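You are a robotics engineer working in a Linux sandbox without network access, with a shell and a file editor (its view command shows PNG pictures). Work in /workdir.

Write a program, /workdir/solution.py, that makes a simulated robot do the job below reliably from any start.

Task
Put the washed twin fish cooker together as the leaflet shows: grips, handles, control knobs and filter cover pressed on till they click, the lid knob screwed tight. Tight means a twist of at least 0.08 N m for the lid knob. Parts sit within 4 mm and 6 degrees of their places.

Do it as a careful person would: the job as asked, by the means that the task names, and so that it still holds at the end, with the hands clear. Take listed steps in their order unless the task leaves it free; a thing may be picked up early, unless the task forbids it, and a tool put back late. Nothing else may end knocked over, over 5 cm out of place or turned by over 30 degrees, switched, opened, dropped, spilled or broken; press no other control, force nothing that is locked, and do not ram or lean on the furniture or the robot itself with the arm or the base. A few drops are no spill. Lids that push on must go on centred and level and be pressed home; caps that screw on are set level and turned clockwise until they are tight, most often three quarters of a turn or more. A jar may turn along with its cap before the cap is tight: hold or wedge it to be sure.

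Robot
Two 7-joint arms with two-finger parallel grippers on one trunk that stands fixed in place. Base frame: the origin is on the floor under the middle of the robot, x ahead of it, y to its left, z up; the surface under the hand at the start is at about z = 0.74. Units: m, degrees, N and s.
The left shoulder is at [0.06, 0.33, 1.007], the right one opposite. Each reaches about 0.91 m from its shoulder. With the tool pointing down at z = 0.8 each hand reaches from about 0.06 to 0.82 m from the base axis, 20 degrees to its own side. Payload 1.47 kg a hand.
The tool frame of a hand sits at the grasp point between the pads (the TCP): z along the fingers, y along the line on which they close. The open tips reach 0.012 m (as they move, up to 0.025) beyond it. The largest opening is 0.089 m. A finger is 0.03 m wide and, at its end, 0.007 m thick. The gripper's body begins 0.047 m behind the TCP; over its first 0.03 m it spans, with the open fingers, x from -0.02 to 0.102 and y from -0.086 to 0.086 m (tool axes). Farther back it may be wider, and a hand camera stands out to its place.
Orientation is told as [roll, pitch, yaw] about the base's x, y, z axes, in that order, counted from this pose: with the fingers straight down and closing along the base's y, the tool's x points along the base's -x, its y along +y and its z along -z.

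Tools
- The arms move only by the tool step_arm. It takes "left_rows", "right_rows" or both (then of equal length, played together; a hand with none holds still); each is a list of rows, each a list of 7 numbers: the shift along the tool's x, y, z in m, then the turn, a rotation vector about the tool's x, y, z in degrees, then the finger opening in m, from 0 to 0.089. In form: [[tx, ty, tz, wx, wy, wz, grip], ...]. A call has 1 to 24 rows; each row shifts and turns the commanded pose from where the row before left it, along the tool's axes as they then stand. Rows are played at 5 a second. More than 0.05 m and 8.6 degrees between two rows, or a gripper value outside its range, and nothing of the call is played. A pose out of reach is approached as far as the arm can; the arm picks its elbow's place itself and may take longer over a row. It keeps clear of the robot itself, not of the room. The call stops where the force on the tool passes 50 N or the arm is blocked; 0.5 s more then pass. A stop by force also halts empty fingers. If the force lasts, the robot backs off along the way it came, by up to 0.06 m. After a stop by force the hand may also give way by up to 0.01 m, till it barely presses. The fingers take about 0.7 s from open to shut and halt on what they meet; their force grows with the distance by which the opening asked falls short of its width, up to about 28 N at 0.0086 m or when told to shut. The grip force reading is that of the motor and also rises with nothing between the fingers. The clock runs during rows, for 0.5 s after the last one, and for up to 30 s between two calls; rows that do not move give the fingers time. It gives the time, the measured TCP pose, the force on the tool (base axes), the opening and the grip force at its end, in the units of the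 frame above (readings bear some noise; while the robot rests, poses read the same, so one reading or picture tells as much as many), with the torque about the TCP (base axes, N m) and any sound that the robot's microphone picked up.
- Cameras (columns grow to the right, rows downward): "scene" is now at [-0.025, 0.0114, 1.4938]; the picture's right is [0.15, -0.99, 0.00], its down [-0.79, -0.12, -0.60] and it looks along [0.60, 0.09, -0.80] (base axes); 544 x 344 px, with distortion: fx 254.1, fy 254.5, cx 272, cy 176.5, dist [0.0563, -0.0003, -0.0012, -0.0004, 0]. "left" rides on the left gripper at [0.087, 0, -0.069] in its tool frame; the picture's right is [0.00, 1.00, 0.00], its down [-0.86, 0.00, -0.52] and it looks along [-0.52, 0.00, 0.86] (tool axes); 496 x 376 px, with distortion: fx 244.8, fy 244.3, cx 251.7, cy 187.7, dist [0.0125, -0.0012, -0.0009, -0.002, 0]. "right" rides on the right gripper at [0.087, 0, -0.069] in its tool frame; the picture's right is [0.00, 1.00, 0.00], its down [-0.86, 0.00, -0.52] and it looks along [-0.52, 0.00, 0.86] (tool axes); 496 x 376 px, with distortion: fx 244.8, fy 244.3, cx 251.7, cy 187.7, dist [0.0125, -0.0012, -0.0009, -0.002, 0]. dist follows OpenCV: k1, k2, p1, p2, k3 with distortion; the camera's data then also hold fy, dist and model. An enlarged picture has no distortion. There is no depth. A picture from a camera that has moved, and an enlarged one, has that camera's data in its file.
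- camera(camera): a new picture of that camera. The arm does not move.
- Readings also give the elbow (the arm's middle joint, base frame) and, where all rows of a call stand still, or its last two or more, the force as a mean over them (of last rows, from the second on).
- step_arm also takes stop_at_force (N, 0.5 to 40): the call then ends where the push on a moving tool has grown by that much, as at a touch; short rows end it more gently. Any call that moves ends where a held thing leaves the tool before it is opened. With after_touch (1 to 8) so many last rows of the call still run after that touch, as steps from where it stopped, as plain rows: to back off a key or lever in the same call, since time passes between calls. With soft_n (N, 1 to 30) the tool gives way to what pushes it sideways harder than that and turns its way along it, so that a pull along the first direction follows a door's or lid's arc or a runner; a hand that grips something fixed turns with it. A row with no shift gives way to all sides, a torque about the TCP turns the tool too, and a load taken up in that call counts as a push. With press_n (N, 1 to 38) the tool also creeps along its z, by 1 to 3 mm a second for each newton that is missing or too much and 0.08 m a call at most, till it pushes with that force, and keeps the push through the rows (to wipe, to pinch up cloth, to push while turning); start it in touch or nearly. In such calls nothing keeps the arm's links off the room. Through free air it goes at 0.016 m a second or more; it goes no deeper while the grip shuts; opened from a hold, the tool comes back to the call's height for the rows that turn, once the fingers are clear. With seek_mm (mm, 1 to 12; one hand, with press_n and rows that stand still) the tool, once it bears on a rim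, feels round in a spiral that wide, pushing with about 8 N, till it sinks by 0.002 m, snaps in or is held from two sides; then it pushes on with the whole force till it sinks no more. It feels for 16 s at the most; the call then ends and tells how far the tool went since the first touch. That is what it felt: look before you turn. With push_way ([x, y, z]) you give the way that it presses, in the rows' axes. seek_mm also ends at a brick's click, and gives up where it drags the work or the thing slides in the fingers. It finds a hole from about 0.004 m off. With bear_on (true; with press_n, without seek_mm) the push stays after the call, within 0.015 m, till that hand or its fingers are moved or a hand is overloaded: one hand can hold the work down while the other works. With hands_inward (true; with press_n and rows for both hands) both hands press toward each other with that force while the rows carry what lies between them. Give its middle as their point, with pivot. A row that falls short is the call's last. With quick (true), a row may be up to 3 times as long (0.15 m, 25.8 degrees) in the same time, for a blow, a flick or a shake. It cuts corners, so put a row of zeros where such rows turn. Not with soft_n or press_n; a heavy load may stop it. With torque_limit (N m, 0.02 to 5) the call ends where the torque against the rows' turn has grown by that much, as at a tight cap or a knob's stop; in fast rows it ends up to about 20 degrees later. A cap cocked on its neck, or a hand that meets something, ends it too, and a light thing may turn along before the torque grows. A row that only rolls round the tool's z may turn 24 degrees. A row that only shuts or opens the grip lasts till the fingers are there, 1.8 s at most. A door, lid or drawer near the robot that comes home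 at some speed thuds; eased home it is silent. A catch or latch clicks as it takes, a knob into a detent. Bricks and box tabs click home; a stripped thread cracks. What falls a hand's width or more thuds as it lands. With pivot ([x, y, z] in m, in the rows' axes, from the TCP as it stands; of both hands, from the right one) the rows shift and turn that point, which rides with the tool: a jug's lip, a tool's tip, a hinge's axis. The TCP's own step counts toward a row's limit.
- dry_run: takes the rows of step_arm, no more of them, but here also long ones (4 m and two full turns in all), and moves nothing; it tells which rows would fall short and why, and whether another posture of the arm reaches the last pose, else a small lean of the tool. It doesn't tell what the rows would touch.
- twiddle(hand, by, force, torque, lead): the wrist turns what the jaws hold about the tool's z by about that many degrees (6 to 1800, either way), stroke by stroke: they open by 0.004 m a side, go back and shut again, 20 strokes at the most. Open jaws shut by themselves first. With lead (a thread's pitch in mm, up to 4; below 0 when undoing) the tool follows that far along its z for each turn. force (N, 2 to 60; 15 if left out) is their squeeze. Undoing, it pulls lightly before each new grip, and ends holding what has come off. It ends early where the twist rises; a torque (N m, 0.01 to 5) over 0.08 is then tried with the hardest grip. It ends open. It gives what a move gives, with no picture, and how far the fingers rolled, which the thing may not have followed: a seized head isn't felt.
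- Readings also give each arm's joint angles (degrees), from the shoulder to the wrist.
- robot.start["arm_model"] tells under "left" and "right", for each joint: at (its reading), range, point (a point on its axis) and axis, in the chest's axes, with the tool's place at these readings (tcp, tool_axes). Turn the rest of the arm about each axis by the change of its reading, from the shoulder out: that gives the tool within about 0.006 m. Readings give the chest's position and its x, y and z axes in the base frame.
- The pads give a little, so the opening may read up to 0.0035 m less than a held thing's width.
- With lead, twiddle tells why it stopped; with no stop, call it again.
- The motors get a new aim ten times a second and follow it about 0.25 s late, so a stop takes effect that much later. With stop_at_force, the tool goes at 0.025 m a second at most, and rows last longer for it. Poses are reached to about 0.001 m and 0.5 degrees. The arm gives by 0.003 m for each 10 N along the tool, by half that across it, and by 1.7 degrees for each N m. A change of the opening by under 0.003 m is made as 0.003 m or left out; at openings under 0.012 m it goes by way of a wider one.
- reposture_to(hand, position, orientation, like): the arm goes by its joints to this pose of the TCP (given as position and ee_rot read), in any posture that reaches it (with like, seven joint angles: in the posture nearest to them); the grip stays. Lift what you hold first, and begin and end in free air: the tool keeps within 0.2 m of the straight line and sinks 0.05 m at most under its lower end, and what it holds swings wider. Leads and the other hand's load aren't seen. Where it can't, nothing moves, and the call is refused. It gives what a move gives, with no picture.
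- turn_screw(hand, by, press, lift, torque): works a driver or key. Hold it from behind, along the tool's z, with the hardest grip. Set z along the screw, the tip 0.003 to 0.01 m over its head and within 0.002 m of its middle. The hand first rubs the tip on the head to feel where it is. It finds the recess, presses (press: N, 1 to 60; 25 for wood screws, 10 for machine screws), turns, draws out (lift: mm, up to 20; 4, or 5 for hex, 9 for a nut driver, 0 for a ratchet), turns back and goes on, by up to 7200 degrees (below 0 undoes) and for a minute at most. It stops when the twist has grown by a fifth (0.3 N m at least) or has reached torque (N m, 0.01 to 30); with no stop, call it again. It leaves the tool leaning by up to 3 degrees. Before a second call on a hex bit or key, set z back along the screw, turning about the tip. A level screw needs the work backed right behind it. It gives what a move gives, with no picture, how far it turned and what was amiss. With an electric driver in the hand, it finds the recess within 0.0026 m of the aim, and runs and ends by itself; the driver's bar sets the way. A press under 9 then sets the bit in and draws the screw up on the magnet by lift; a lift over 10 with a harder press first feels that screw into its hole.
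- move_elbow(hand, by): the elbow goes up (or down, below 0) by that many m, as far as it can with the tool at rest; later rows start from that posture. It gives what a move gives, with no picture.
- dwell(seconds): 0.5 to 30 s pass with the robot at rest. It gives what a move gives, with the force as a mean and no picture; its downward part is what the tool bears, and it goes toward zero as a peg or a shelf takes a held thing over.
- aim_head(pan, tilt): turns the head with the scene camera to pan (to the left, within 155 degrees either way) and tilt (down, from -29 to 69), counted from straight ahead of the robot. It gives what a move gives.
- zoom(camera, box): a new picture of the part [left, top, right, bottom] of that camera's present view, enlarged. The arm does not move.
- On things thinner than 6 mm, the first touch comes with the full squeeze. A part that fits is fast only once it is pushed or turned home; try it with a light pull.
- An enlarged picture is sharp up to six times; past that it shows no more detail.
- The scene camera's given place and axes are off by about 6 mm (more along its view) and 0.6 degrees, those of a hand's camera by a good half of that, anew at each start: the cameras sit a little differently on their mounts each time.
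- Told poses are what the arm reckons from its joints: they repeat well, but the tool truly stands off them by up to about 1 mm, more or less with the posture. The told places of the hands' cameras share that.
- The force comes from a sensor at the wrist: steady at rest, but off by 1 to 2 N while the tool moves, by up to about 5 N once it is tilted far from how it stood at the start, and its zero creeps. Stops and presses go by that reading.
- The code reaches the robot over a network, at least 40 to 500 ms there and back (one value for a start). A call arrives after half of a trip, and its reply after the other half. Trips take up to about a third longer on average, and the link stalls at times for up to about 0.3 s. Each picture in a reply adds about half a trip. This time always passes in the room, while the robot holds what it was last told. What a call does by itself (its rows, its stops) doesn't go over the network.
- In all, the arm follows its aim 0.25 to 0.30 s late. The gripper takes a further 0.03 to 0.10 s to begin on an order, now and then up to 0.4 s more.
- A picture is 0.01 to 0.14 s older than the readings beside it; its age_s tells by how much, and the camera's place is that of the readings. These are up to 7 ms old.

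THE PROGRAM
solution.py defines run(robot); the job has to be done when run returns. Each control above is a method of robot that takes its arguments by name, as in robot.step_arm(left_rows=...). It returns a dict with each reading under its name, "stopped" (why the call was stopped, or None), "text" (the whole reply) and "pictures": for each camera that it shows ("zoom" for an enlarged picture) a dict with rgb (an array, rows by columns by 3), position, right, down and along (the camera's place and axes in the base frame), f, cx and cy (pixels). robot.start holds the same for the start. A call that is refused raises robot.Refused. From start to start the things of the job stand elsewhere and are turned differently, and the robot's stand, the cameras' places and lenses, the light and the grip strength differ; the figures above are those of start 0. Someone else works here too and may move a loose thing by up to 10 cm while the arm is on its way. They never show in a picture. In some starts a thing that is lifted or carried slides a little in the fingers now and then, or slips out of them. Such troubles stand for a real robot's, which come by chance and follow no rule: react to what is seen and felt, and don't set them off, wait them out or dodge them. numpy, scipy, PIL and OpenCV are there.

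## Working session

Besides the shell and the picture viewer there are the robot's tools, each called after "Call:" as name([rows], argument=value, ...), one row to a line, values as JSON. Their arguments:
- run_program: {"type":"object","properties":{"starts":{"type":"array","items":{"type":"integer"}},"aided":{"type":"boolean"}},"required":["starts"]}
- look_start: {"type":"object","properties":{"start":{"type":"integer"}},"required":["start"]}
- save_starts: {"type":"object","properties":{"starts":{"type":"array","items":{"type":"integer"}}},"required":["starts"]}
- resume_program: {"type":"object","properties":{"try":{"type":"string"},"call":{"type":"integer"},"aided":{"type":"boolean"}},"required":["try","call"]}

Start 0 reads:
clock: 0.0
left_position: [0.412, 0.2117, 1.0696]
left_ee_rot: [0.0, 0.0, 0.1]
left_wrist_force: [0.0, 0.0, 0.0]
left_moment: [0.0, 0.0, 0.0]
left_gripper_width: 0.0887
left_finger_force: 0.1
left_joint angles: [78.5, -33.0, -44.9, 119.7, -22.7, 85.3, -139.4]
left_elbow: [0.07, 0.4631, 1.2729]
right_position: [0.3669, -0.1379, 1.1094]
right_ee_rot: [-0.1, -0.2, 0.0]
right_wrist_force: [0.0, 0.0, 0.0]
right_moment: [0.0, 0.0, 0.0]
right_gripper_width: 0.0887
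right_finger_force: 0.1
right_joint angles: [40.5, -22.1, -6.5, 115.2, -2.7, 86.7, -145.4]
right_elbow: [0.017, -0.3751, 1.2979]
chest position: [0.0002, 0.0001, 1.0071]
chest axes: [[1.0, 0.0004, 0.0], [-0.0004, 1.0, 0.0], [0.0, 0.0, 1.0]]
head pan, tilt: [8.4, 52.8]
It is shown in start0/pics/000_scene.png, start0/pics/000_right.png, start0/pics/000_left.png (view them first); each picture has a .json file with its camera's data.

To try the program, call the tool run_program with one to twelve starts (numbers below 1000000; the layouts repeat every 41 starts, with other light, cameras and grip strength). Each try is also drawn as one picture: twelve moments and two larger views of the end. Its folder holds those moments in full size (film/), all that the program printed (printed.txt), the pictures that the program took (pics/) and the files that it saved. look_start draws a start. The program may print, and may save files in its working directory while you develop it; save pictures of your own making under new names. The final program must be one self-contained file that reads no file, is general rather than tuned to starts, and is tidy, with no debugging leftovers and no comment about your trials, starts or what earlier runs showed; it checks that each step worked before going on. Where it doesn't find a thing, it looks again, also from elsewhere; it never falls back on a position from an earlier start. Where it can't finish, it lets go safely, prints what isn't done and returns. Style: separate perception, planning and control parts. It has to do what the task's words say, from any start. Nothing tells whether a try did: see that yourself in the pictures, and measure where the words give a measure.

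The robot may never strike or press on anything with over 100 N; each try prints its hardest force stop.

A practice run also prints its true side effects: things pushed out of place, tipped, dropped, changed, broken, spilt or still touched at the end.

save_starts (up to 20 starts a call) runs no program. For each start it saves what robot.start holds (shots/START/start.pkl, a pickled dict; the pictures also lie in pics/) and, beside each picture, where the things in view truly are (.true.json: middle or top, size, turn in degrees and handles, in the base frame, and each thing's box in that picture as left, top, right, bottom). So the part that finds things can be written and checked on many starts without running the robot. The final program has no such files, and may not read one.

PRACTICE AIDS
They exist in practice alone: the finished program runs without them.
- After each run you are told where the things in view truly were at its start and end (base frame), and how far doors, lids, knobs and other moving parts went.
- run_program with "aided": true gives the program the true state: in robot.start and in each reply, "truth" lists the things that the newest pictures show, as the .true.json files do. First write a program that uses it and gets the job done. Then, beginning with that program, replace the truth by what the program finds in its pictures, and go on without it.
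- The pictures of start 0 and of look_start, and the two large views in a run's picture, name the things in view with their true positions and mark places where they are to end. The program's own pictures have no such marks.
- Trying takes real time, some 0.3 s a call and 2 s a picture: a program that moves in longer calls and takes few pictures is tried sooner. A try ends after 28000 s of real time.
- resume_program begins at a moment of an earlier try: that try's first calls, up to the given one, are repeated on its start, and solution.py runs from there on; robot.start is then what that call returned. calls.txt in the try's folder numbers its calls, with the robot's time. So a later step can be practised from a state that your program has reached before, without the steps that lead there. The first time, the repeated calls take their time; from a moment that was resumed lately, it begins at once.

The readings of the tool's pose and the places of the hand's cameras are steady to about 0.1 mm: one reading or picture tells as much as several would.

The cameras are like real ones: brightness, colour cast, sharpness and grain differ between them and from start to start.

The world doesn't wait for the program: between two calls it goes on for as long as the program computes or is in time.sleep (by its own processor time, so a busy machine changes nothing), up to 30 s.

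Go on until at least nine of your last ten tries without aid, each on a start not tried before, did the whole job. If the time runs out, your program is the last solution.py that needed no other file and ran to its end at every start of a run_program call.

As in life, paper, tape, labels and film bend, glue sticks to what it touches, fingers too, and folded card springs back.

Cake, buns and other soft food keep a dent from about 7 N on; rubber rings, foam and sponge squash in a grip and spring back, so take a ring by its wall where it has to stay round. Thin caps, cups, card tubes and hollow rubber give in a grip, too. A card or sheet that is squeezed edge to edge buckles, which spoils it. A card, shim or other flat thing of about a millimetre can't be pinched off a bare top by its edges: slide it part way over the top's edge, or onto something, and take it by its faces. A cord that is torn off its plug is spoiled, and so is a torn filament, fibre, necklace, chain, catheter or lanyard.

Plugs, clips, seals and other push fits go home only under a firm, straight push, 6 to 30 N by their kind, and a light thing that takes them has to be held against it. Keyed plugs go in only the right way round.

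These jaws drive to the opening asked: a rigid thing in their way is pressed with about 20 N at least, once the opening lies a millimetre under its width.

```bash
cd /workdir; ls -laR . | head -50; cat start0/pics/*.json; nproc; free -g; python3 -c "import sys, cv2, numpy, scipy; print(sys.version, cv2.__version__, numpy.__version__, scipy.__version__)"
```

```text
.:
total 16
drwxr-xr-x  4 agent agent 4096 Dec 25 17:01 .
drwxr-xr-x 22 root  root  4096 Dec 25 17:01 ..
drwxr-xr-x  2 agent agent 4096 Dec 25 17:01 pics
drwxr-xr-x  3 agent agent 4096 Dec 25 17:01 start0

./pics:
total 8
drwxr-xr-x 2 agent agent 4096 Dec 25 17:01 .
drwxr-xr-x 4 agent agent 4096 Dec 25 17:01 ..

./start0:
total 12
drwxr-xr-x 3 agent agent 4096 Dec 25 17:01 .
drwxr-xr-x 4 agent agent 4096 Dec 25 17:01 ..
drwxr-xr-x 2 agent agent 4096 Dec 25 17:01 pics

./start0/pics:
total 880
drwxr-xr-x 2 agent agent   4096 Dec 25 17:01 .
drwxr-xr-x 3 agent agent   4096 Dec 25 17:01 ..
-rw-r--r-- 1 agent agent    273 Jan  1  1970 000_left.json
-rw-r--r-- 1 agent agent 306520 Jan  1  1970 000_left.png
-rw-r--r-- 1 agent agent    276 Jan  1  1970 000_right.json
-rw-r--r-- 1 agent agent 276473 Jan  1  1970 000_right.png
-rw-r--r-- 1 agent agent    278 Jan  1  1970 000_scene.json
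-rw-r--r-- 1 agent agent 294351 Jan  1  1970 000_scene.png
{"position": [0.3255, 0.2118, 1.1396], "right": [-0.0034, 1.0, 0.0002], "down": [0.8555, 0.0027, 0.5179], "along": [0.5179, 0.002, -0.8555], "f": 244.8, "cx": 251.7, "cy": 187.7, "fy": 244.3, "dist": [0.0125, -0.0012, -0.0009, -0.002, 0], "model": "radial", "age_s": 0.045}{"position": [0.2795, -0.1373, 1.1776], "right": [-0.0018, 1.0, -0.0024], "down": [0.8539, 0.0028, 0.5203], "along": [0.5203, -0.0011, -0.8539], "f": 244.8, "cx": 251.7, "cy": 187.7, "fy": 244.3, "dist": [0.0125, -0.0012, -0.0009, -0.002, 0], "model": "radial", "age_s": 0.04}{"position": [-0.025, 0.0114, 1.4938], "right": [0.1465, -0.9892, 0.0], "down": [-0.7878, -0.1167, -0.6048], "along": [0.5982, 0.0886, -0.7964], "f": 254.1, "cx": 272.0, "cy": 176.5, "fy": 254.5, "dist": [0.0563, -0.0003, -0.0012, -0.0004, 0], "model": "radial", "age_s": 0.025}2
               total        used        free      shared  buff/cache   available
Mem:               3           0           3           0           0           3
Swap:              0           0           0
3.13.15 (main, Aug  5 2026, 12:25:43) [GCC 15.3.0] 4.12.0 2.3.5 1.16.1
```

View /workdir/start0/pics/000_scene.png

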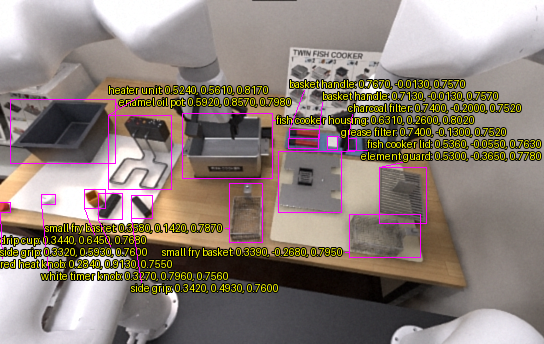

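View /workdir/start0/pics/000_right.png

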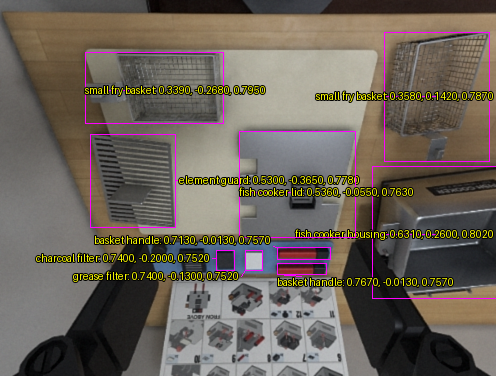

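View /workdir/start0/pics/000_left.png

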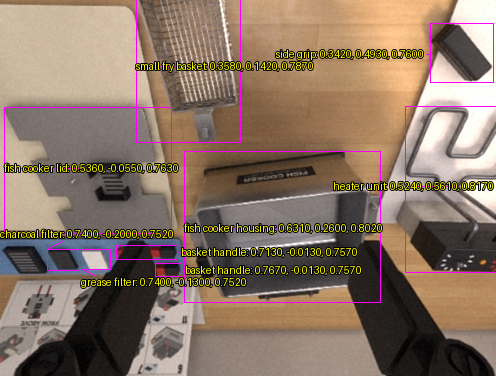

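Call:
save_starts(starts=[0,1,2,3,4,5,6,7,8,9,10,11,12,13,14,15,16,17,18,19])

```text
shots/0: start.pkl, pics/000_scene.true.json, pics/000_right.true.json, pics/000_left.true.json
shots/1: start.pkl, pics/000_scene.true.json, pics/000_right.true.json, pics/000_left.true.json
shots/2: start.pkl, pics/000_scene.true.json, pics/000_right.true.json, pics/000_left.true.json
shots/3: start.pkl, pics/000_scene.true.json, pics/000_right.true.json, pics/000_left.true.json
shots/4: start.pkl, pics/000_scene.true.json, pics/000_right.true.json, pics/000_left.true.json
shots/5: start.pkl, pics/000_scene.true.json, pics/000_right.true.json, pics/000_left.true.json
shots/6: start.pkl, pics/000_scene.true.json, pics/000_right.true.json, pics/000_left.true.json
shots/7: start.pkl, pics/000_scene.true.json, pics/000_right.true.json, pics/000_left.true.json
shots/8: start.pkl, pics/000_scene.true.json, pics/000_right.true.json, pics/000_left.true.json
shots/9: start.pkl, pics/000_scene.true.json, pics/000_right.true.json, pics/000_left.true.json
shots/10: start.pkl, pics/000_scene.true.json, pics/000_right.true.json, pics/000_left.true.json
shots/11: start.pkl, pics/000_scene.true.json, pics/000_right.true.json, pics/000_left.true.json
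shots/12: start.pkl, pics/000_scene.true.json, pics/000_right.true.json, pics/000_left.true.json
shots/13: start.pkl, pics/000_scene.true.json, pics/000_right.true.json, pics/000_left.true.json
shots/14: start.pkl, pics/000_scene.true.json, pics/000_right.true.json, pics/000_left.true.json
shots/15: start.pkl, pics/000_scene.true.json, pics/000_right.true.json, pics/000_left.true.json
shots/16: start.pkl, pics/000_scene.true.json, pics/000_right.true.json, pics/000_left.true.json
shots/17: start.pkl, pics/000_scene.true.json, pics/000_right.true.json, pics/000_left.true.json
shots/18: start.pkl, pics/000_scene.true.json, pics/000_right.true.json, pics/000_left.true.json
shots/19: start.pkl, pics/000_scene.true.json, pics/000_right.true.json, pics/000_left.true.json
```

Call:
look_start(start=1)

```text
clock: 0.0
left_position: [0.3667, 0.1376, 1.1091]
left_ee_rot: [0.0, 0.0, 0.0]
left_wrist_force: [0.0, 0.0, 0.0]
left_moment: [0.0, 0.0, 0.0]
left_gripper_width: 0.0888
left_finger_force: 0.0
left_joint angles: [60.5, -24.0, -21.7, 115.0, -8.7, 87.5, -139.1]
left_elbow: [0.0401, 0.404, 1.2949]
right_position: [0.4364, -0.2595, 1.0313]
right_ee_rot: [0.1, 0.0, 0.0]
right_wrist_force: [0.0, 0.0, 0.0]
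right_moment: [0.0, 0.0, 0.0]
right_gripper_width: 0.0888
right_finger_force: 0.0
right_joint angles: [54.6, -24.1, -36.9, 124.7, -14.7, 75.4, -156.1]
right_elbow: [0.039, -0.415, 1.2919]
chest position: [-0.0001, 0.0001, 1.007]
chest axes: [[1.0, 0.0, 0.0], [0.0, 1.0, 0.0], [0.0, 0.0, 1.0]]
head pan, tilt: [12.0, 57.5]
pictures: runs/002_start1/pics/000_scene.png, runs/002_start1/pics/000_right.png, runs/002_start1/pics/000_left.png
```

```bash
cd /workdir; cat shots/0/pics/000_scene.true.json; echo; python3 -c "
import pickle
s=pickle.load(open('shots/0/start.pkl','rb'))
for k,v in s.items():
    if k=='pictures':
        for c,p in v.items(): print(c,{a:(b.shape if a=='rgb' else b) for a,b in p.items()})
    else: print(k,':',v)
"; ls -R shots/0 runs
```

```text
{"time_s": 0.0, "things": [{"name": "fish cooker housing", "centre": [0.631, 0.26, 0.802], "size": [0.313, 0.258, 0.125], "yaw": -82.0, "tilt": 0, "foot_top_z": [0.74, 0.865], "box": [182, 113, 272, 178]}, {"name": "enamel oil pot", "centre": [0.592, 0.857, 0.798], "size": [0.246, 0.206, 0.1], "yaw": -174.0, "tilt": 0, "foot_top_z": [0.748, 0.848], "box": [10, 99, 115, 163]}, {"name": "heater unit", "centre": [0.524, 0.561, 0.817], "size": [0.174, 0.222, 0.138], "yaw": -92.0, "tilt": 0, "foot_top_z": [0.748, 0.886], "box": [108, 115, 171, 189]}, {"name": "element guard", "centre": [0.53, -0.365, 0.778], "size": [0.2, 0.14, 0.06], "yaw": 173.0, "tilt": 0, "foot_top_z": [0.748, 0.808], "box": [379, 167, 426, 223]}, {"name": "small fry basket", "centre": [0.358, 0.142, 0.787], "size": [0.091, 0.167, 0.094], "yaw": 98.0, "tilt": 0, "foot_top_z": [0.74, 0.834], "box": [229, 183, 262, 242]}, {"name": "small fry basket", "centre": [0.339, -0.268, 0.795], "size": [0.091, 0.167, 0.094], "yaw": 0.0, "tilt": 0, "foot_top_z":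 [0.748, 0.842], "box": [349, 214, 420, 257]}, {"name": "drip cup", "centre": [0.344, 0.645, 0.768], "size": [0.033, 0.043, 0.04], "yaw": -45.0, "tilt": 0, "foot_top_z": [0.748, 0.788], "box": [84, 189, 105, 208]}, {"name": "fish cooker lid", "centre": [0.536, -0.055, 0.763], "size": [0.246, 0.206, 0.03], "yaw": 0.0, "tilt": 0, "foot_top_z": [0.748, 0.777], "box": [278, 151, 341, 212]}, {"name": "grease filter", "centre": [0.74, -0.13, 0.752], "size": [0.057, 0.041, 0.009], "yaw": 0.0, "tilt": 0, "foot_top_z": [0.748, 0.757], "box": [327, 136, 337, 149]}, {"name": "charcoal filter", "centre": [0.74, -0.2, 0.752], "size": [0.057, 0.041, 0.009], "yaw": 0.0, "tilt": 0, "foot_top_z": [0.748, 0.757], "box": [348, 138, 356, 150]}, {"name": "red heat knob", "centre": [0.284, 0.913, 0.755], "size": [0.03, 0.03, 0.017], "yaw": -131.0, "tilt": 31, "foot_top_z": [0.737, 0.773], "box": [-5, 202, 10, 212]}, {"name": "white timer knob", "centre": [0.327, 0.796, 0.756], "size": [0.03, 0.03, 0.017], "yaw": 178.0, "tilt": 0, "foot_top_z": [0.748, 0.765], "box": [41, 194, 55, 204]}, {"name": "basket handle", "centre": [0.713, -0.013, 0.757], "size": [0.024, 0.12, 0.018], "yaw": 0.0, "tilt": 0, "foot_top_z": [0.748, 0.766], "box": [288, 138, 318, 148]}, {"name": "side grip", "centre": [0.332, 0.593, 0.76], "size": [0.024, 0.084, 0.024], "yaw": -92.0, "tilt": 0, "foot_top_z": [0.748, 0.772], "box": [98, 193, 122, 219]}, {"name": "basket handle", "centre": [0.767, -0.013, 0.757], "size": [0.024, 0.12, 0.018], "yaw": 0.0, "tilt": 0, "foot_top_z": [0.748, 0.766], "box": [289, 129, 319, 138]}, {"name": "side grip", "centre": [0.342, 0.493, 0.76], "size": [0.024, 0.084, 0.024], "yaw": -36.0, "tilt": 0, "foot_top_z": [0.748, 0.772], "box": [131, 195, 152, 218]}]}
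stopped : None
text : clock: 0.0
left_position: [0.412, 0.2117, 1.0696]
left_ee_rot: [0.0, 0.0, 0.1]
left_wrist_force: [0.0, 0.0, 0.0]
left_moment: [0.0, 0.0, 0.0]
left_gripper_width: 0.0887
left_finger_force: 0.1
left_joint angles: [78.5, -33.0, -44.9, 119.7, -22.7, 85.3, -139.4]
left_elbow: [0.07, 0.4631, 1.2729]
right_position: [0.3669, -0.1379, 1.1094]
right_ee_rot: [-0.1, -0.2, 0.0]
right_wrist_force: [0.0, 0.0, 0.0]
right_moment: [0.0, 0.0, 0.0]
right_gripper_width: 0.0887
right_finger_force: 0.1
right_joint angles: [40.5, -22.1, -6.5, 115.2, -2.7, 86.7, -145.4]
right_elbow: [0.017, -0.3751, 1.2979]
chest position: [0.0002, 0.0001, 1.0071]
chest axes: [[1.0, 0.0004, 0.0], [-0.0004, 1.0, 0.0], [0.0, 0.0, 1.0]]
head pan, tilt: [8.4, 52.8]
clock : 0.0
left_position : [0.412, 0.2117, 1.0696]
left_ee_rot : [0.0, 0.0, 0.1]
left_wrist_force : [0.0, 0.0, 0.0]
left_moment : [0.0, 0.0, 0.0]
left_gripper_width : 0.0887
left_finger_force : 0.1
left_joint angles : [78.5, -33.0, -44.9, 119.7, -22.7, 85.3, -139.4]
left_elbow : [0.07, 0.4631, 1.2729]
right_position : [0.3669, -0.1379, 1.1094]
right_ee_rot : [-0.1, -0.2, 0.0]
right_wrist_force : [0.0, 0.0, 0.0]
right_moment : [0.0, 0.0, 0.0]
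right_gripper_width : 0.0887
right_finger_force : 0.1
right_joint angles : [40.5, -22.1, -6.5, 115.2, -2.7, 86.7, -145.4]
right_elbow : [0.017, -0.3751, 1.2979]
chest position : [0.0002, 0.0001, 1.0071]
chest axes : [[1.0, 0.0004, 0.0], [-0.0004, 1.0, 0.0], [0.0, 0.0, 1.0]]
head pan, tilt : [8.4, 52.8]
scene {'position': array([-0.025 ,  0.0114,  1.4938]), 'right': array([ 0.1465, -0.9892,  0.    ]), 'down': array([-0.7878, -0.1167, -0.6048]), 'along': array([ 0.5982,  0.0886, -0.7964]), 'f': 254.1, 'cx': 272.0, 'cy': 176.5, 'fy': 254.5, 'dist': array([ 0.0563, -0.0003, -0.0012, -0.0004,  0.    ]), 'model': 'radial', 'age_s': 0.025, 'rgb': (344, 544, 3)}
right {'position': array([ 0.2795, -0.1373,  1.1776]), 'right': array([-0.0018,  1.    , -0.0024]), 'down': array([0.8539, 0.0028, 0.5203]), 'along': array([ 0.5203, -0.0011, -0.8539]), 'f': 244.8, 'cx': 251.7, 'cy': 187.7, 'fy': 244.3, 'dist': array([ 0.0125, -0.0012, -0.0009, -0.002 ,  0.    ]), 'model': 'radial', 'age_s': 0.04, 'rgb': (376, 496, 3)}
left {'position': array([0.3255, 0.2118, 1.1396]), 'right': array([-3.4e-03,  1.0e+00,  2.0e-04]), 'down': array([0.8555, 0.0027, 0.5179]), 'along': array([ 0.5179,  0.002 , -0.8555]), 'f': 244.8, 'cx': 251.7, 'cy': 187.7, 'fy': 244.3, 'dist': array([ 0.0125, -0.0012, -0.0009, -0.002 ,  0.    ]), 'model': 'radial', 'age_s': 0.045, 'rgb': (376, 496, 3)}
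arm_model : {'left': {'at': [78.45, -33.01, -44.94, 119.74, -22.73, 85.33, -139.43], 'range': [[-175.0, 175.0], [-116.0, 118.0], [-175.0, 175.0], [-3.0, 181.0], [-175.0, 175.0], [-95.0, 178.0], [-175.0, 175.0]], 'point': [[0.06, 0.33, 0.0], [0.06, 0.33, 0.0], [0.028, 0.4864, 0.2457], [0.0706, 0.4633, 0.2659], [0.3541, 0.2607, 0.3094], [0.3541, 0.2607, 0.3094], [0.412, 0.2114, 0.2124]], 'axis': [[0.0, 0.0, -1.0], [0.9798, 0.2002, 0.0], [0.1091, -0.5338, -0.8385], [0.575, 0.722, -0.3848], [-0.7582, 0.647, 0.0811], [0.6492, 0.7607, 0.0003], [-0.0005, -0.0001, 1.0]], 'slides': [False, False, False, False, False, False, False], 'tcp': [0.412, 0.2114, 0.0626], 'tool_axes': [[-1.0, -0.0017, -0.0005], [-0.0017, 1.0, 0.0001], [0.0005, 0.0001, -1.0]]}, 'right': {'at': [40.48, -22.11, -6.47, 115.21, -2.66, 86.71, -145.39], 'range': [[-175.0, 175.0], [-116.0, 118.0], [-175.0, 175.0], [-3.0, 181.0], [-175.0, 175.0], [-95.0, 178.0], [-175.0, 175.0]], 'point': [[0.06, -0.33, 0.0], [0.06, -0.33, 0.0], [-0.0239, -0.4016, 0.2714], [0.0167, -0.3747, 0.2911], [0.3036, -0.1807, 0.3492], [0.3036, -0.1807, 0.3492], [0.3664, -0.1378, 0.2523]], 'axis': [[0.0, 0.0, 1.0], [-0.6492, 0.7606, 0.0], [-0.2863, -0.2444, 0.9264], [-0.5656, 0.8236, 0.0424], [0.8217, 0.5672, -0.0561], [-0.5682, 0.8229, -0.0039], [0.0033, -0.0024, -1.0]], 'slides': [False, False, False, False, False, False, False], 'tcp': [0.3669, -0.1381, 0.1025], 'tool_axes': [[-1.0, -0.0003, -0.0033], [-0.0003, 1.0, -0.0024], [0.0033, -0.0024, -1.0]]}}
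runs:
002_start1

runs/002_start1:
pics

runs/002_start1/pics:
000_left.json
000_left.png
000_right.json
000_right.png
000_scene.json
000_scene.png

shots/0:
pics
start.pkl

shots/0/pics:
000_left.json
000_left.png
000_left.true.json
000_right.json
000_right.png
000_right.true.json
000_scene.json
000_scene.png
000_scene.true.json
```

View /workdir/runs/002_start1/pics/000_scene.png

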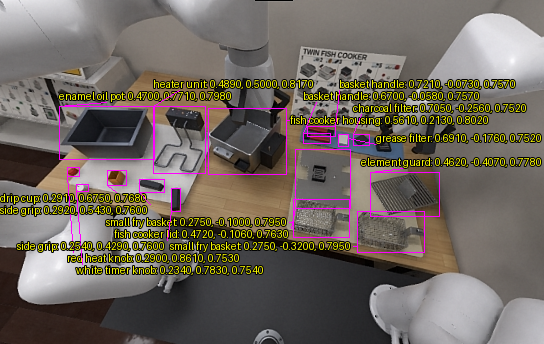

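```bash
cd /workdir; cat > solution.py <<'EOF'
import numpy as np, cv2, os
def run(robot):
    print(os.getcwd())
    s=robot.start
    print([k for k in s.keys()])
    print(s.get('truth'))
    r=robot.reposture_to(hand='right',position=[0.25,-0.55,1.1],orientation=[0,0,0])
    print(r['text'])
    r=robot.reposture_to(hand='left',position=[0.15,0.65,1.2],orientation=[0,0,0])
    print(r['text'])
    r=robot.camera(camera='scene')
    print(r['text'], r.keys())
    r=robot.zoom(camera='scene',box=[280,35,400,125])
    print(r['text'], r.keys(), {k:(v if k!='rgb' else v.shape) for k,v in r['pictures']['zoom'].items()})
    for b in ([170,90,290,190],[90,100,210,200],[0,90,130,180],[0,170,160,240],[270,110,400,220],[330,150,450,270],[210,170,300,250]):
        robot.zoom(camera='scene',box=b)
    r=robot.reposture_to(hand='right',position=[0.62,-0.16,0.95],orientation=[0,-45,0])
    print(r['text'])
    robot.camera(camera='right')
EOF
```

```text
(no output)
```

Call:
run_program(starts=[0], aided=true)

```text
start 0: the program ran to its end; ended at 16 s after 13 calls; force stops 1, the hardest at 63 N; side effects: none; picture: runs/003_start0/film.png
truly, at the start (base frame, m): fish cooker housing middle [0.631, 0.26, 0.802], turned -82.0 degrees; enamel oil pot middle [0.592, 0.857, 0.798], turned -174.0 degrees; heater unit middle [0.524, 0.561, 0.817], turned -92.0 degrees; element guard middle [0.53, -0.365, 0.778], turned 173.0 degrees; small fry basket middle [0.358, 0.142, 0.787], turned 98.0 degrees; small fry basket middle [0.339, -0.268, 0.795], turned 0.0 degrees; drip cup middle [0.344, 0.645, 0.768], turned -45.0 degrees; fish cooker lid middle [0.536, -0.055, 0.763], turned 0.0 degrees; grease filter middle [0.74, -0.13, 0.752], turned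 0.0 degrees; charcoal filter middle [0.74, -0.2, 0.752], turned 0.0 degrees; red heat knob middle [0.284, 0.913, 0.755], turned -131.0 degrees; white timer knob middle [0.327, 0.796, 0.756], turned 178.0 degrees; basket handle middle [0.713, -0.013, 0.757], turned 0.0 degrees; side grip middle [0.332, 0.593, 0.76], turned -92.0 degrees; basket handle middle [0.767, -0.013, 0.757], turned 0.0 degrees; side grip middle [0.342, 0.493, 0.76], turned -36.0 degrees
truly, at the end (base frame, m): fish cooker housing middle [0.631, 0.26, 0.802], turned -82.0 degrees; enamel oil pot middle [0.592, 0.857, 0.798], turned -174.0 degrees; heater unit middle [0.524, 0.561, 0.817], turned -92.0 degrees; element guard middle [0.53, -0.365, 0.778], turned 173.0 degrees; small fry basket middle [0.358, 0.142, 0.787], turned 98.0 degrees; small fry basket middle [0.339, -0.268, 0.795], turned 0.0 degrees; fish cooker lid middle [0.536, -0.055, 0.763], turned 0.0 degrees; grease filter middle [0.74, -0.13, 0.752], turned 0.0 degrees; charcoal filter middle [0.74, -0.2, 0.752], turned 0.0 degrees; basket handle middle [0.713, -0.013, 0.757], turned 0.0 degrees; basket handle middle [0.767, -0.013, 0.757], turned 0.0 degrees; side grip middle [0.342, 0.493, 0.76], turned -36.0 degrees; filter cover middle [0.74, -0.278, 0.754], turned 0.0 degrees; lid knob middle [0.689, -0.346, 0.762], turned 171.0 degrees; narrow blue board middle [0.74, -0.165, 0.744], turned -90.0 degrees; long cream board middle [0.475, -0.165, 0.744], turned -90.0 degrees
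0.0887
right_finger_force: 0.0
right_joint angles: [-65.0, -46.0, 28.0, 120.2, 18.8, 96.8, 12.0]
right_elbow: [0.007, -0.1579, 1.2442]
chest position: [0.0001, 0.0, 1.0071]
chest axes: [[1.0, -0.0002, 0.0001], [0.0002, 1.0, 0.0001], [-0.0001, -0.0001, 1.0]]
head pan, tilt: [8.4, 52.8]
stops so far: 1, the hardest at 63 N
stopped (right hand): the force on the tool passed its limit at 63 N (the readings are from after the stop); the commanded pose is now the measured one
clock: 9.2
left_position: [0.15, 0.6501, 1.2003]
left_ee_rot: [-0.1, 0.1, -0.2]
left_wrist_force: [0.2, -0.1, 0.3]
left_moment: [0.02, 0.01, 0.0]
left_gripper_width: 0.0887
left_finger_force: 0.1
left_joint angles: [-118.2, -26.9, 28.7, 99.3, 12.8, 104.4, 90.9]
left_elbow: [0.1249, 0.261, 1.289]
right_position: [0.3365, -0.4114, 1.1443]
right_ee_rot: [-0.4, 4.9, 126.2]
right_wrist_force: [-0.1, 5.7, -0.4]
right_moment: [-0.54, -0.03, 0.27]
right_gripper_width: 0.0887
right_finger_force: 0.0
right_joint angles: [-65.0, -46.4, 27.7, 120.4, 19.4, 96.9, 12.8]
right_elbow: [0.0061, -0.156, 1.2431]
chest position: [0.0002, 0.0003, 1.0071]
chest axes: [[1.0, 0.0, 0.0], [0.0, 1.0, -0.0002], [0.0, 0.0002, 1.0]]
head pan, tilt: [8.4, 52.8]
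stops so far: 1, the hardest at 63 N
taken dict_keys(['stopped', 'text', 'taken', 'truth', 'pictures'])
3.92 times; it has an f, cx and cy of its own dict_keys(['stopped', 'text', '3.92 times; it has an f, cx and cy of its own', 'truth', 'pictures']) {'position': array([-0.025 ,  0.0117,  1.4938]), 'right': array([ 1.461e-01, -9.893e-01,  2.000e-04]), 'down': array([-0.7878, -0.1165, -0.6047]), 'along': array([ 0.5983,  0.0882, -0.7964]), 'f': 996.5, 'cx': 9.5, 'cy': 543.7, 'age_s': 0.02, 'rgb': (346, 544, 3)}
clock: 15.2
left_position: [0.15, 0.6501, 1.2003]
left_ee_rot: [0.0, 0.1, -0.3]
left_wrist_force: [0.0, -0.1, 0.2]
left_moment: [0.02, 0.01, -0.01]
left_gripper_width: 0.0887
left_finger_force: 0.1
left_joint angles: [-118.1, -26.8, 28.7, 99.3, 12.8, 104.3, 90.9]
left_elbow: [0.1249, 0.261, 1.289]
right_position: [0.62, -0.1597, 0.9498]
right_ee_rot: [0.1, -44.9, -0.2]
right_wrist_force: [0.1, 0.8, -0.7]
right_moment: [-0.1, -0.04, -0.12]
right_gripper_width: 0.0887
right_finger_force: 0.0
right_joint angles: [-78.6, -63.2, 89.7, 124.7, 92.7, 35.0, 144.0]
right_elbow: [0.06, -0.0631, 1.1401]
chest position: [0.0002, 0.0001, 1.0071]
chest axes: [[1.0, 0.0, 0.0], [0.0, 1.0, 0.0], [0.0, 0.0, 1.0]]
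head pan, tilt: [8.4, 52.8]
stops so far: 1, the hardest at 63 N
```

```bash
cd /workdir; ls -R runs/003_start0; cat runs/003_start0/calls.txt; head -c 1500 runs/003_start0/printed.txt
```

```text
runs/003_start0:
calls.txt
film
film.png
pics
printed.txt
solution.py

runs/003_start0/film:
00_0s.png
01_0s.png
02_9s.png
03_9s.png
04_9s.png
05_9s.png
06_9s.png
07_15s.png
08_15s.png
09_15s.png
10_16s.png
11_16s.png

runs/003_start0/pics:
000_left.json
000_left.png
000_right.json
000_right.png
000_scene.json
000_scene.png
004_scene.json
004_scene.png
005_zoom.json
005_zoom.png
006_zoom.json
006_zoom.png
007_zoom.json
007_zoom.png
008_zoom.json
008_zoom.png
009_zoom.json
009_zoom.png
010_zoom.json
010_zoom.png
011_zoom.json
011_zoom.png
012_zoom.json
012_zoom.png
015_right.json
015_right.png
1 3.9 s reposture_to
2 9.2 s reposture_to
3 9.4 s camera
4 9.7 s zoom
5 10.0 s zoom
6 10.3 s zoom
7 10.6 s zoom
8 10.8 s zoom
9 11.1 s zoom
10 11.4 s zoom
11 11.7 s zoom
12 15.2 s reposture_to
13 15.4 s camera
/workdir/runs/003_start0
['stopped', 'text', 'clock', 'left_position', 'left_ee_rot', 'left_wrist_force', 'left_moment', 'left_gripper_width', 'left_finger_force', 'left_joint angles', 'left_elbow', 'right_position', 'right_ee_rot', 'right_wrist_force', 'right_moment', 'right_gripper_width', 'right_finger_force', 'right_joint angles', 'right_elbow', 'chest position', 'chest axes', 'head pan, tilt', 'truth', 'pictures', 'arm_model']
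[{'name': 'fish cooker housing', 'centre': [0.631, 0.26, 0.802], 'size': [0.313, 0.258, 0.125], 'yaw': -82.0, 'tilt': 0, 'foot_top_z': [0.74, 0.865]}, {'name': 'enamel oil pot', 'centre': [0.592, 0.857, 0.798], 'size': [0.246, 0.206, 0.1], 'yaw': -174.0, 'tilt': 0, 'foot_top_z': [0.748, 0.848]}, {'name': 'heater unit', 'centre': [0.524, 0.561, 0.817], 'size': [0.174, 0.222, 0.138], 'yaw': -92.0, 'tilt': 0, 'foot_top_z': [0.748, 0.886]}, {'name': 'element guard', 'centre': [0.53, -0.365, 0.778], 'size': [0.2, 0.14, 0.06], 'yaw': 173.0, 'tilt': 0, 'foot_top_z': [0.748, 0.808]}, {'name': 'small fry basket', 'centre': [0.358, 0.142, 0.787], 'size': [0.091, 0.167, 0.094], 'yaw': 98.0, 'tilt': 0, 'foot_top_z': [0.74, 0.834]}, {'name': 'small fry basket', 'centre': [0.339, -0.268, 0.795], 'size': [0.091, 0.167, 0.094], 'yaw': 0.0, 'tilt': 0, 'foot_top_z': [0.748, 0.842]}, {'name': 'drip cup', 'centre': [0.344, 0.645, 0.768], 'size': [0.033, 0.043, 0.04], 'yaw': -45.0, 'tilt': 0, 'foot_top_z': [0.748, 0.788]}, {'name': 'fish cooker lid', 'centre': [0.536, 
```

View /workdir/runs/003_start0/film.png

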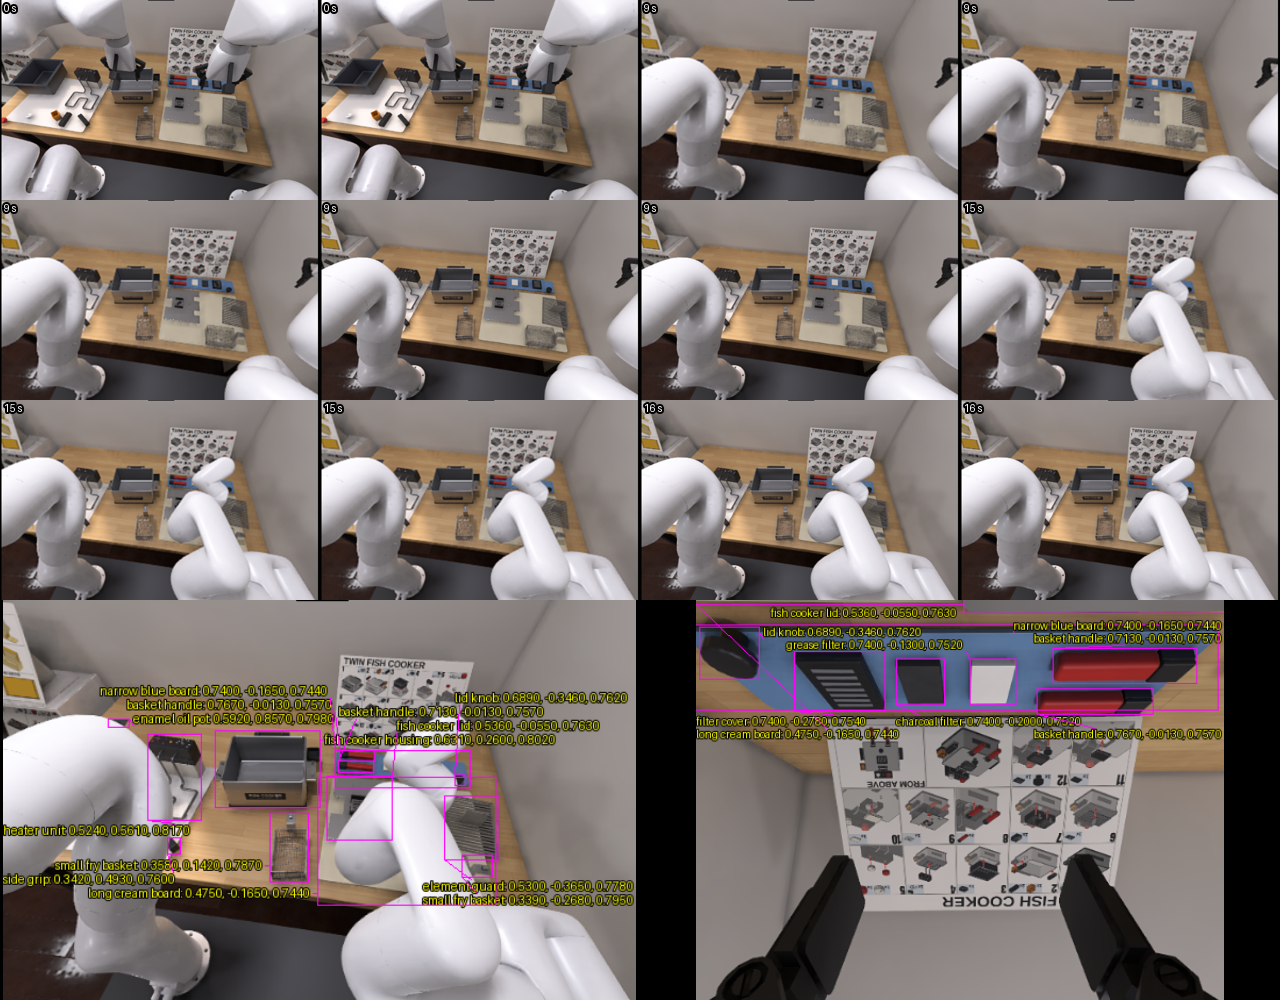

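```bash
cd /workdir; mkdir -p tmp; cat > montage.py <<'EOF'
import sys, cv2, numpy as np
def montage(files, out, cols=2, scale=1.0, rot=False, label=True):
    ims=[]
    for f in files:
        im=cv2.imread(f) if isinstance(f,str) else f
        if rot: im=im[::-1,::-1].copy()
        if scale!=1: im=cv2.resize(im,None,fx=scale,fy=scale,interpolation=cv2.INTER_CUBIC if scale>1 else cv2.INTER_AREA)
        if label and isinstance(f,str): cv2.putText(im,f.split('/')[-1][:-4],(3,12),0,0.4,(0,255,255),1)
        ims.append(im)
    h=max(i.shape[0] for i in ims); w=max(i.shape[1] for i in ims)
    rows=(len(ims)+cols-1)//cols
    M=np.zeros((rows*h,cols*w,3),np.uint8)
    for k,i in enumerate(ims):
        M[(k//cols)*h:(k//cols)*h+i.shape[0],(k%cols)*w:(k%cols)*w+i.shape[1]]=i
    cv2.imwrite(out,M)
if __name__=='__main__':
    import argparse
    p=argparse.ArgumentParser(); p.add_argument('files',nargs='+'); p.add_argument('-o',default='/workdir/tmp/m.png'); p.add_argument('-c',type=int,default=2); p.add_argument('-s',type=float,default=1); p.add_argument('-r',action='store_true')
    a=p.parse_args(); montage(a.files,a.o,a.c,a.s,a.r)
EOF
python3 montage.py runs/003_start0/pics/00[5-9]_zoom.png runs/003_start0/pics/01*_zoom.png -c 3
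```

```text
(no output)
```

View /workdir/tmp/m.png

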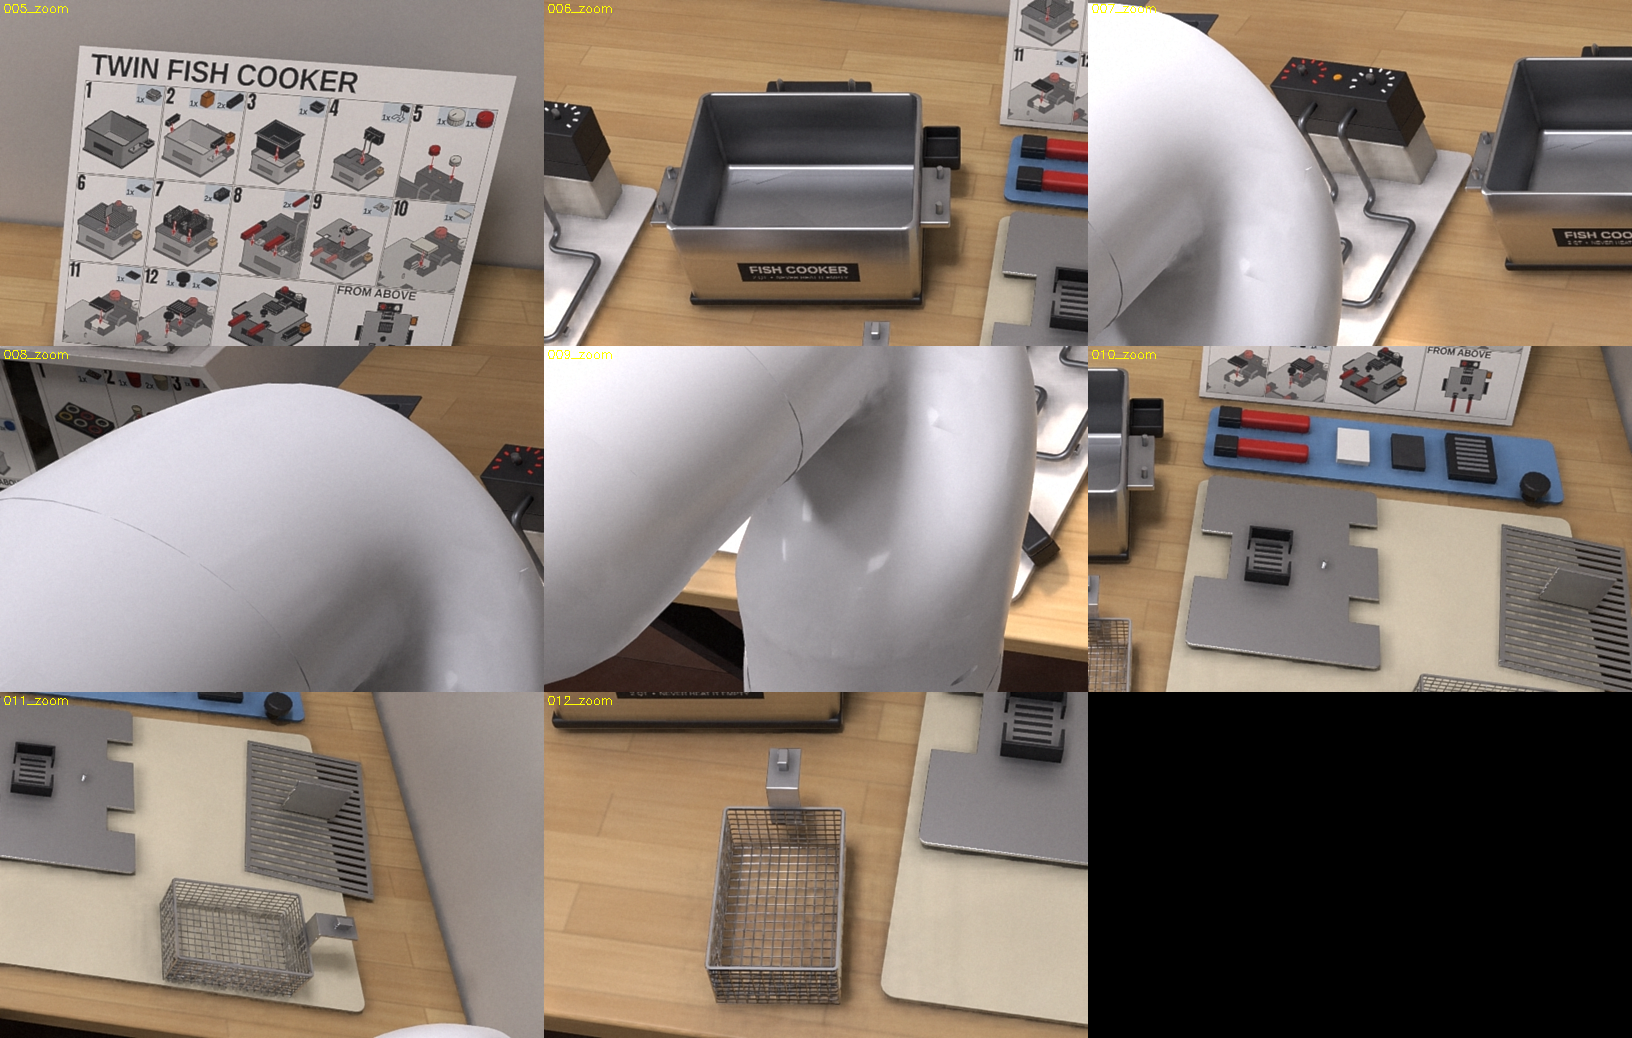

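```bash
cd /workdir; cat > solution.py <<'EOF'
import numpy as np, cv2, os
from scipy.spatial.transform import Rotation as Rot
R0=np.diag([-1.,1,-1])
def R_of(rpy): return Rot.from_euler('xyz',rpy,degrees=True).as_matrix()@R0
def move(robot,st,hand,p,R,grip=0.089):
    p0=np.array(st[hand+'_position']);Rc=R_of(st[hand+'_ee_rot'])
    rv=Rot.from_matrix(Rc.T@R).as_rotvec()
    n=int(max(np.ceil(np.linalg.norm(p-p0)/0.04),np.ceil(np.degrees(np.linalg.norm(rv))/8),1))
    rows=[]
    for i in range(n):
        Ri=Rc@Rot.from_rotvec(rv*i/n).as_matrix()
        rows.append(list(Ri.T@(p-p0)/n)+list(np.degrees(rv)/n)+[grip])
    for i in range(0,n,24):
        st=robot.step_arm(**{hand+'_rows':rows[i:i+24]})
    return st
def run(robot):
    s=robot.start
    s=move(robot,s,'right',np.array([0.70,-0.16,0.90]),R_of([0,-100,0]))
    print(s['text'], s.keys())
    r=robot.camera(camera='right')
    cam=r['pictures']['right']
    for i in range(3):
        for j in range(4):
            robot.zoom(camera='right',box=[100+j*75,20+i*75,100+j*75+110,20+i*75+90])
EOF
```

```text
(no output)
```

Call:
resume_program(try="003_start0", call=12)

```text
start 0: the program ran to its end; ended at 21 s after 14 calls; force stops 1, the hardest at 63 N; side effects: none; picture: runs/004_start0/film.png
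truly, at the start (base frame, m): fish cooker housing middle [0.631, 0.26, 0.802], turned -82.0 degrees; enamel oil pot middle [0.592, 0.857, 0.798], turned -174.0 degrees; heater unit middle [0.524, 0.561, 0.817], turned -92.0 degrees; element guard middle [0.53, -0.365, 0.778], turned 173.0 degrees; small fry basket middle [0.358, 0.142, 0.787], turned 98.0 degrees; small fry basket middle [0.339, -0.268, 0.795], turned 0.0 degrees; drip cup middle [0.344, 0.645, 0.768], turned -45.0 degrees; fish cooker lid middle [0.536, -0.055, 0.763], turned 0.0 degrees; grease filter middle [0.74, -0.13, 0.752], turned 0.0 degrees; charcoal filter middle [0.74, -0.2, 0.752], turned 0.0 degrees; red heat knob middle [0.284, 0.913, 0.755], turned -131.0 degrees; white timer knob middle [0.327, 0.796, 0.756], turned 178.0 degrees; basket handle middle [0.713, -0.013, 0.757], turned 0.0 degrees; side grip middle [0.332, 0.593, 0.76], turned -92.0 degrees; basket handle middle [0.767, -0.013, 0.757], turned 0.0 degrees; side grip middle [0.342, 0.493, 0.76], turned -36.0 degrees
truly, at the end (base frame, m): fish cooker housing middle [0.631, 0.26, 0.802], turned -82.0 degrees; enamel oil pot middle [0.592, 0.857, 0.798], turned -174.0 degrees; heater unit middle [0.524, 0.561, 0.817], turned -92.0 degrees; element guard middle [0.53, -0.365, 0.778], turned 173.0 degrees; small fry basket middle [0.358, 0.142, 0.787], turned 98.0 degrees; small fry basket middle [0.339, -0.268, 0.795], turned 0.0 degrees; fish cooker lid middle [0.536, -0.055, 0.763], turned 0.0 degrees; grease filter middle [0.74, -0.13, 0.752], turned 0.0 degrees; charcoal filter middle [0.74, -0.2, 0.752], turned 0.0 degrees; basket handle middle [0.713, -0.013, 0.757], turned 0.0 degrees; basket handle middle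 [0.767, -0.013, 0.757], turned 0.0 degrees; side grip middle [0.342, 0.493, 0.76], turned -36.0 degrees; filter cover middle [0.74, -0.278, 0.754], turned 0.0 degrees; lid knob middle [0.689, -0.346, 0.762], turned 171.0 degrees; narrow blue board middle [0.74, -0.165, 0.744], turned -90.0 degrees; fish cooker leaflet middle [0.913, -0.13, 0.873], turned -89.0 degrees
clock: 17.1
left_position: [0.15, 0.6501, 1.1999]
left_ee_rot: [-0.1, 0.1, -0.3]
left_wrist_force: [0.2, -0.3, 0.1]
left_moment: [0.04, 0.04, 0.0]
left_gripper_width: 0.0887
left_finger_force: 0.1
left_joint angles: [-118.1, -26.8, 28.7, 99.3, 12.8, 104.3, 90.9]
left_elbow: [0.125, 0.261, 1.2891]
right_position: [0.6829, -0.1595, 0.9129]
right_ee_rot: [-2.8, -87.7, 2.4]
right_wrist_force: [0.1, 0.7, -1.0]
right_moment: [-0.04, -0.1, -0.18]
right_gripper_width: 0.0887
right_finger_force: 0.1
right_joint angles: [-84.1, -115.7, 93.5, 112.8, 175.8, 18.3, 119.8]
right_elbow: [0.0849, -0.0628, 0.877]
right hand out of reach, approached as far as the arm can: row 6 (row 6: joint 2, 5 at its end (1 is at the shoulder); short by 0.008 m and 5.0 degrees)
right joints allow a turn about the tool's z of: [50.0, -290.0]
chest position: [0.0003, 0.0, 1.0071]
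chest axes: [[1.0, 0.0, 0.0], [0.0, 1.0, 0.0001], [0.0, -0.0001, 1.0]]
head pan, tilt: [8.4, 52.8]
stops so far: 1, the hardest at 63 N dict_keys(['stopped', 'text', 'clock', 'left_position', 'left_ee_rot', 'left_wrist_force', 'left_moment', 'left_gripper_width', 'left_finger_force', 'left_joint angles', 'left_elbow', 'right_position', 'right_ee_rot', 'right_wrist_force', 'right_moment', 'right_gripper_width', 'right_finger_force', 'right_joint angles', 'right_elbow', 'right hand out of reach, approached as far as the arm can', "right joints allow a turn about the tool's z of", 'chest position', 'chest axes', 'head pan, tilt', 'stops so far', 'pictures'])
```

```bash
cd /workdir; ls runs/004_start0/pics; python3 montage.py runs/004_start0/pics/*_zoom.png -c 4 -r
```

```text
017_right.json
017_right.png
018_zoom.json
018_zoom.png
019_zoom.json
019_zoom.png
020_zoom.json
020_zoom.png
021_zoom.json
021_zoom.png
022_zoom.json
022_zoom.png
023_zoom.json
023_zoom.png
024_zoom.json
024_zoom.png
025_zoom.json
025_zoom.png
026_zoom.json
026_zoom.png
027_zoom.json
027_zoom.png
029_zoom.json
029_zoom.png
030_zoom.json
030_zoom.png
```

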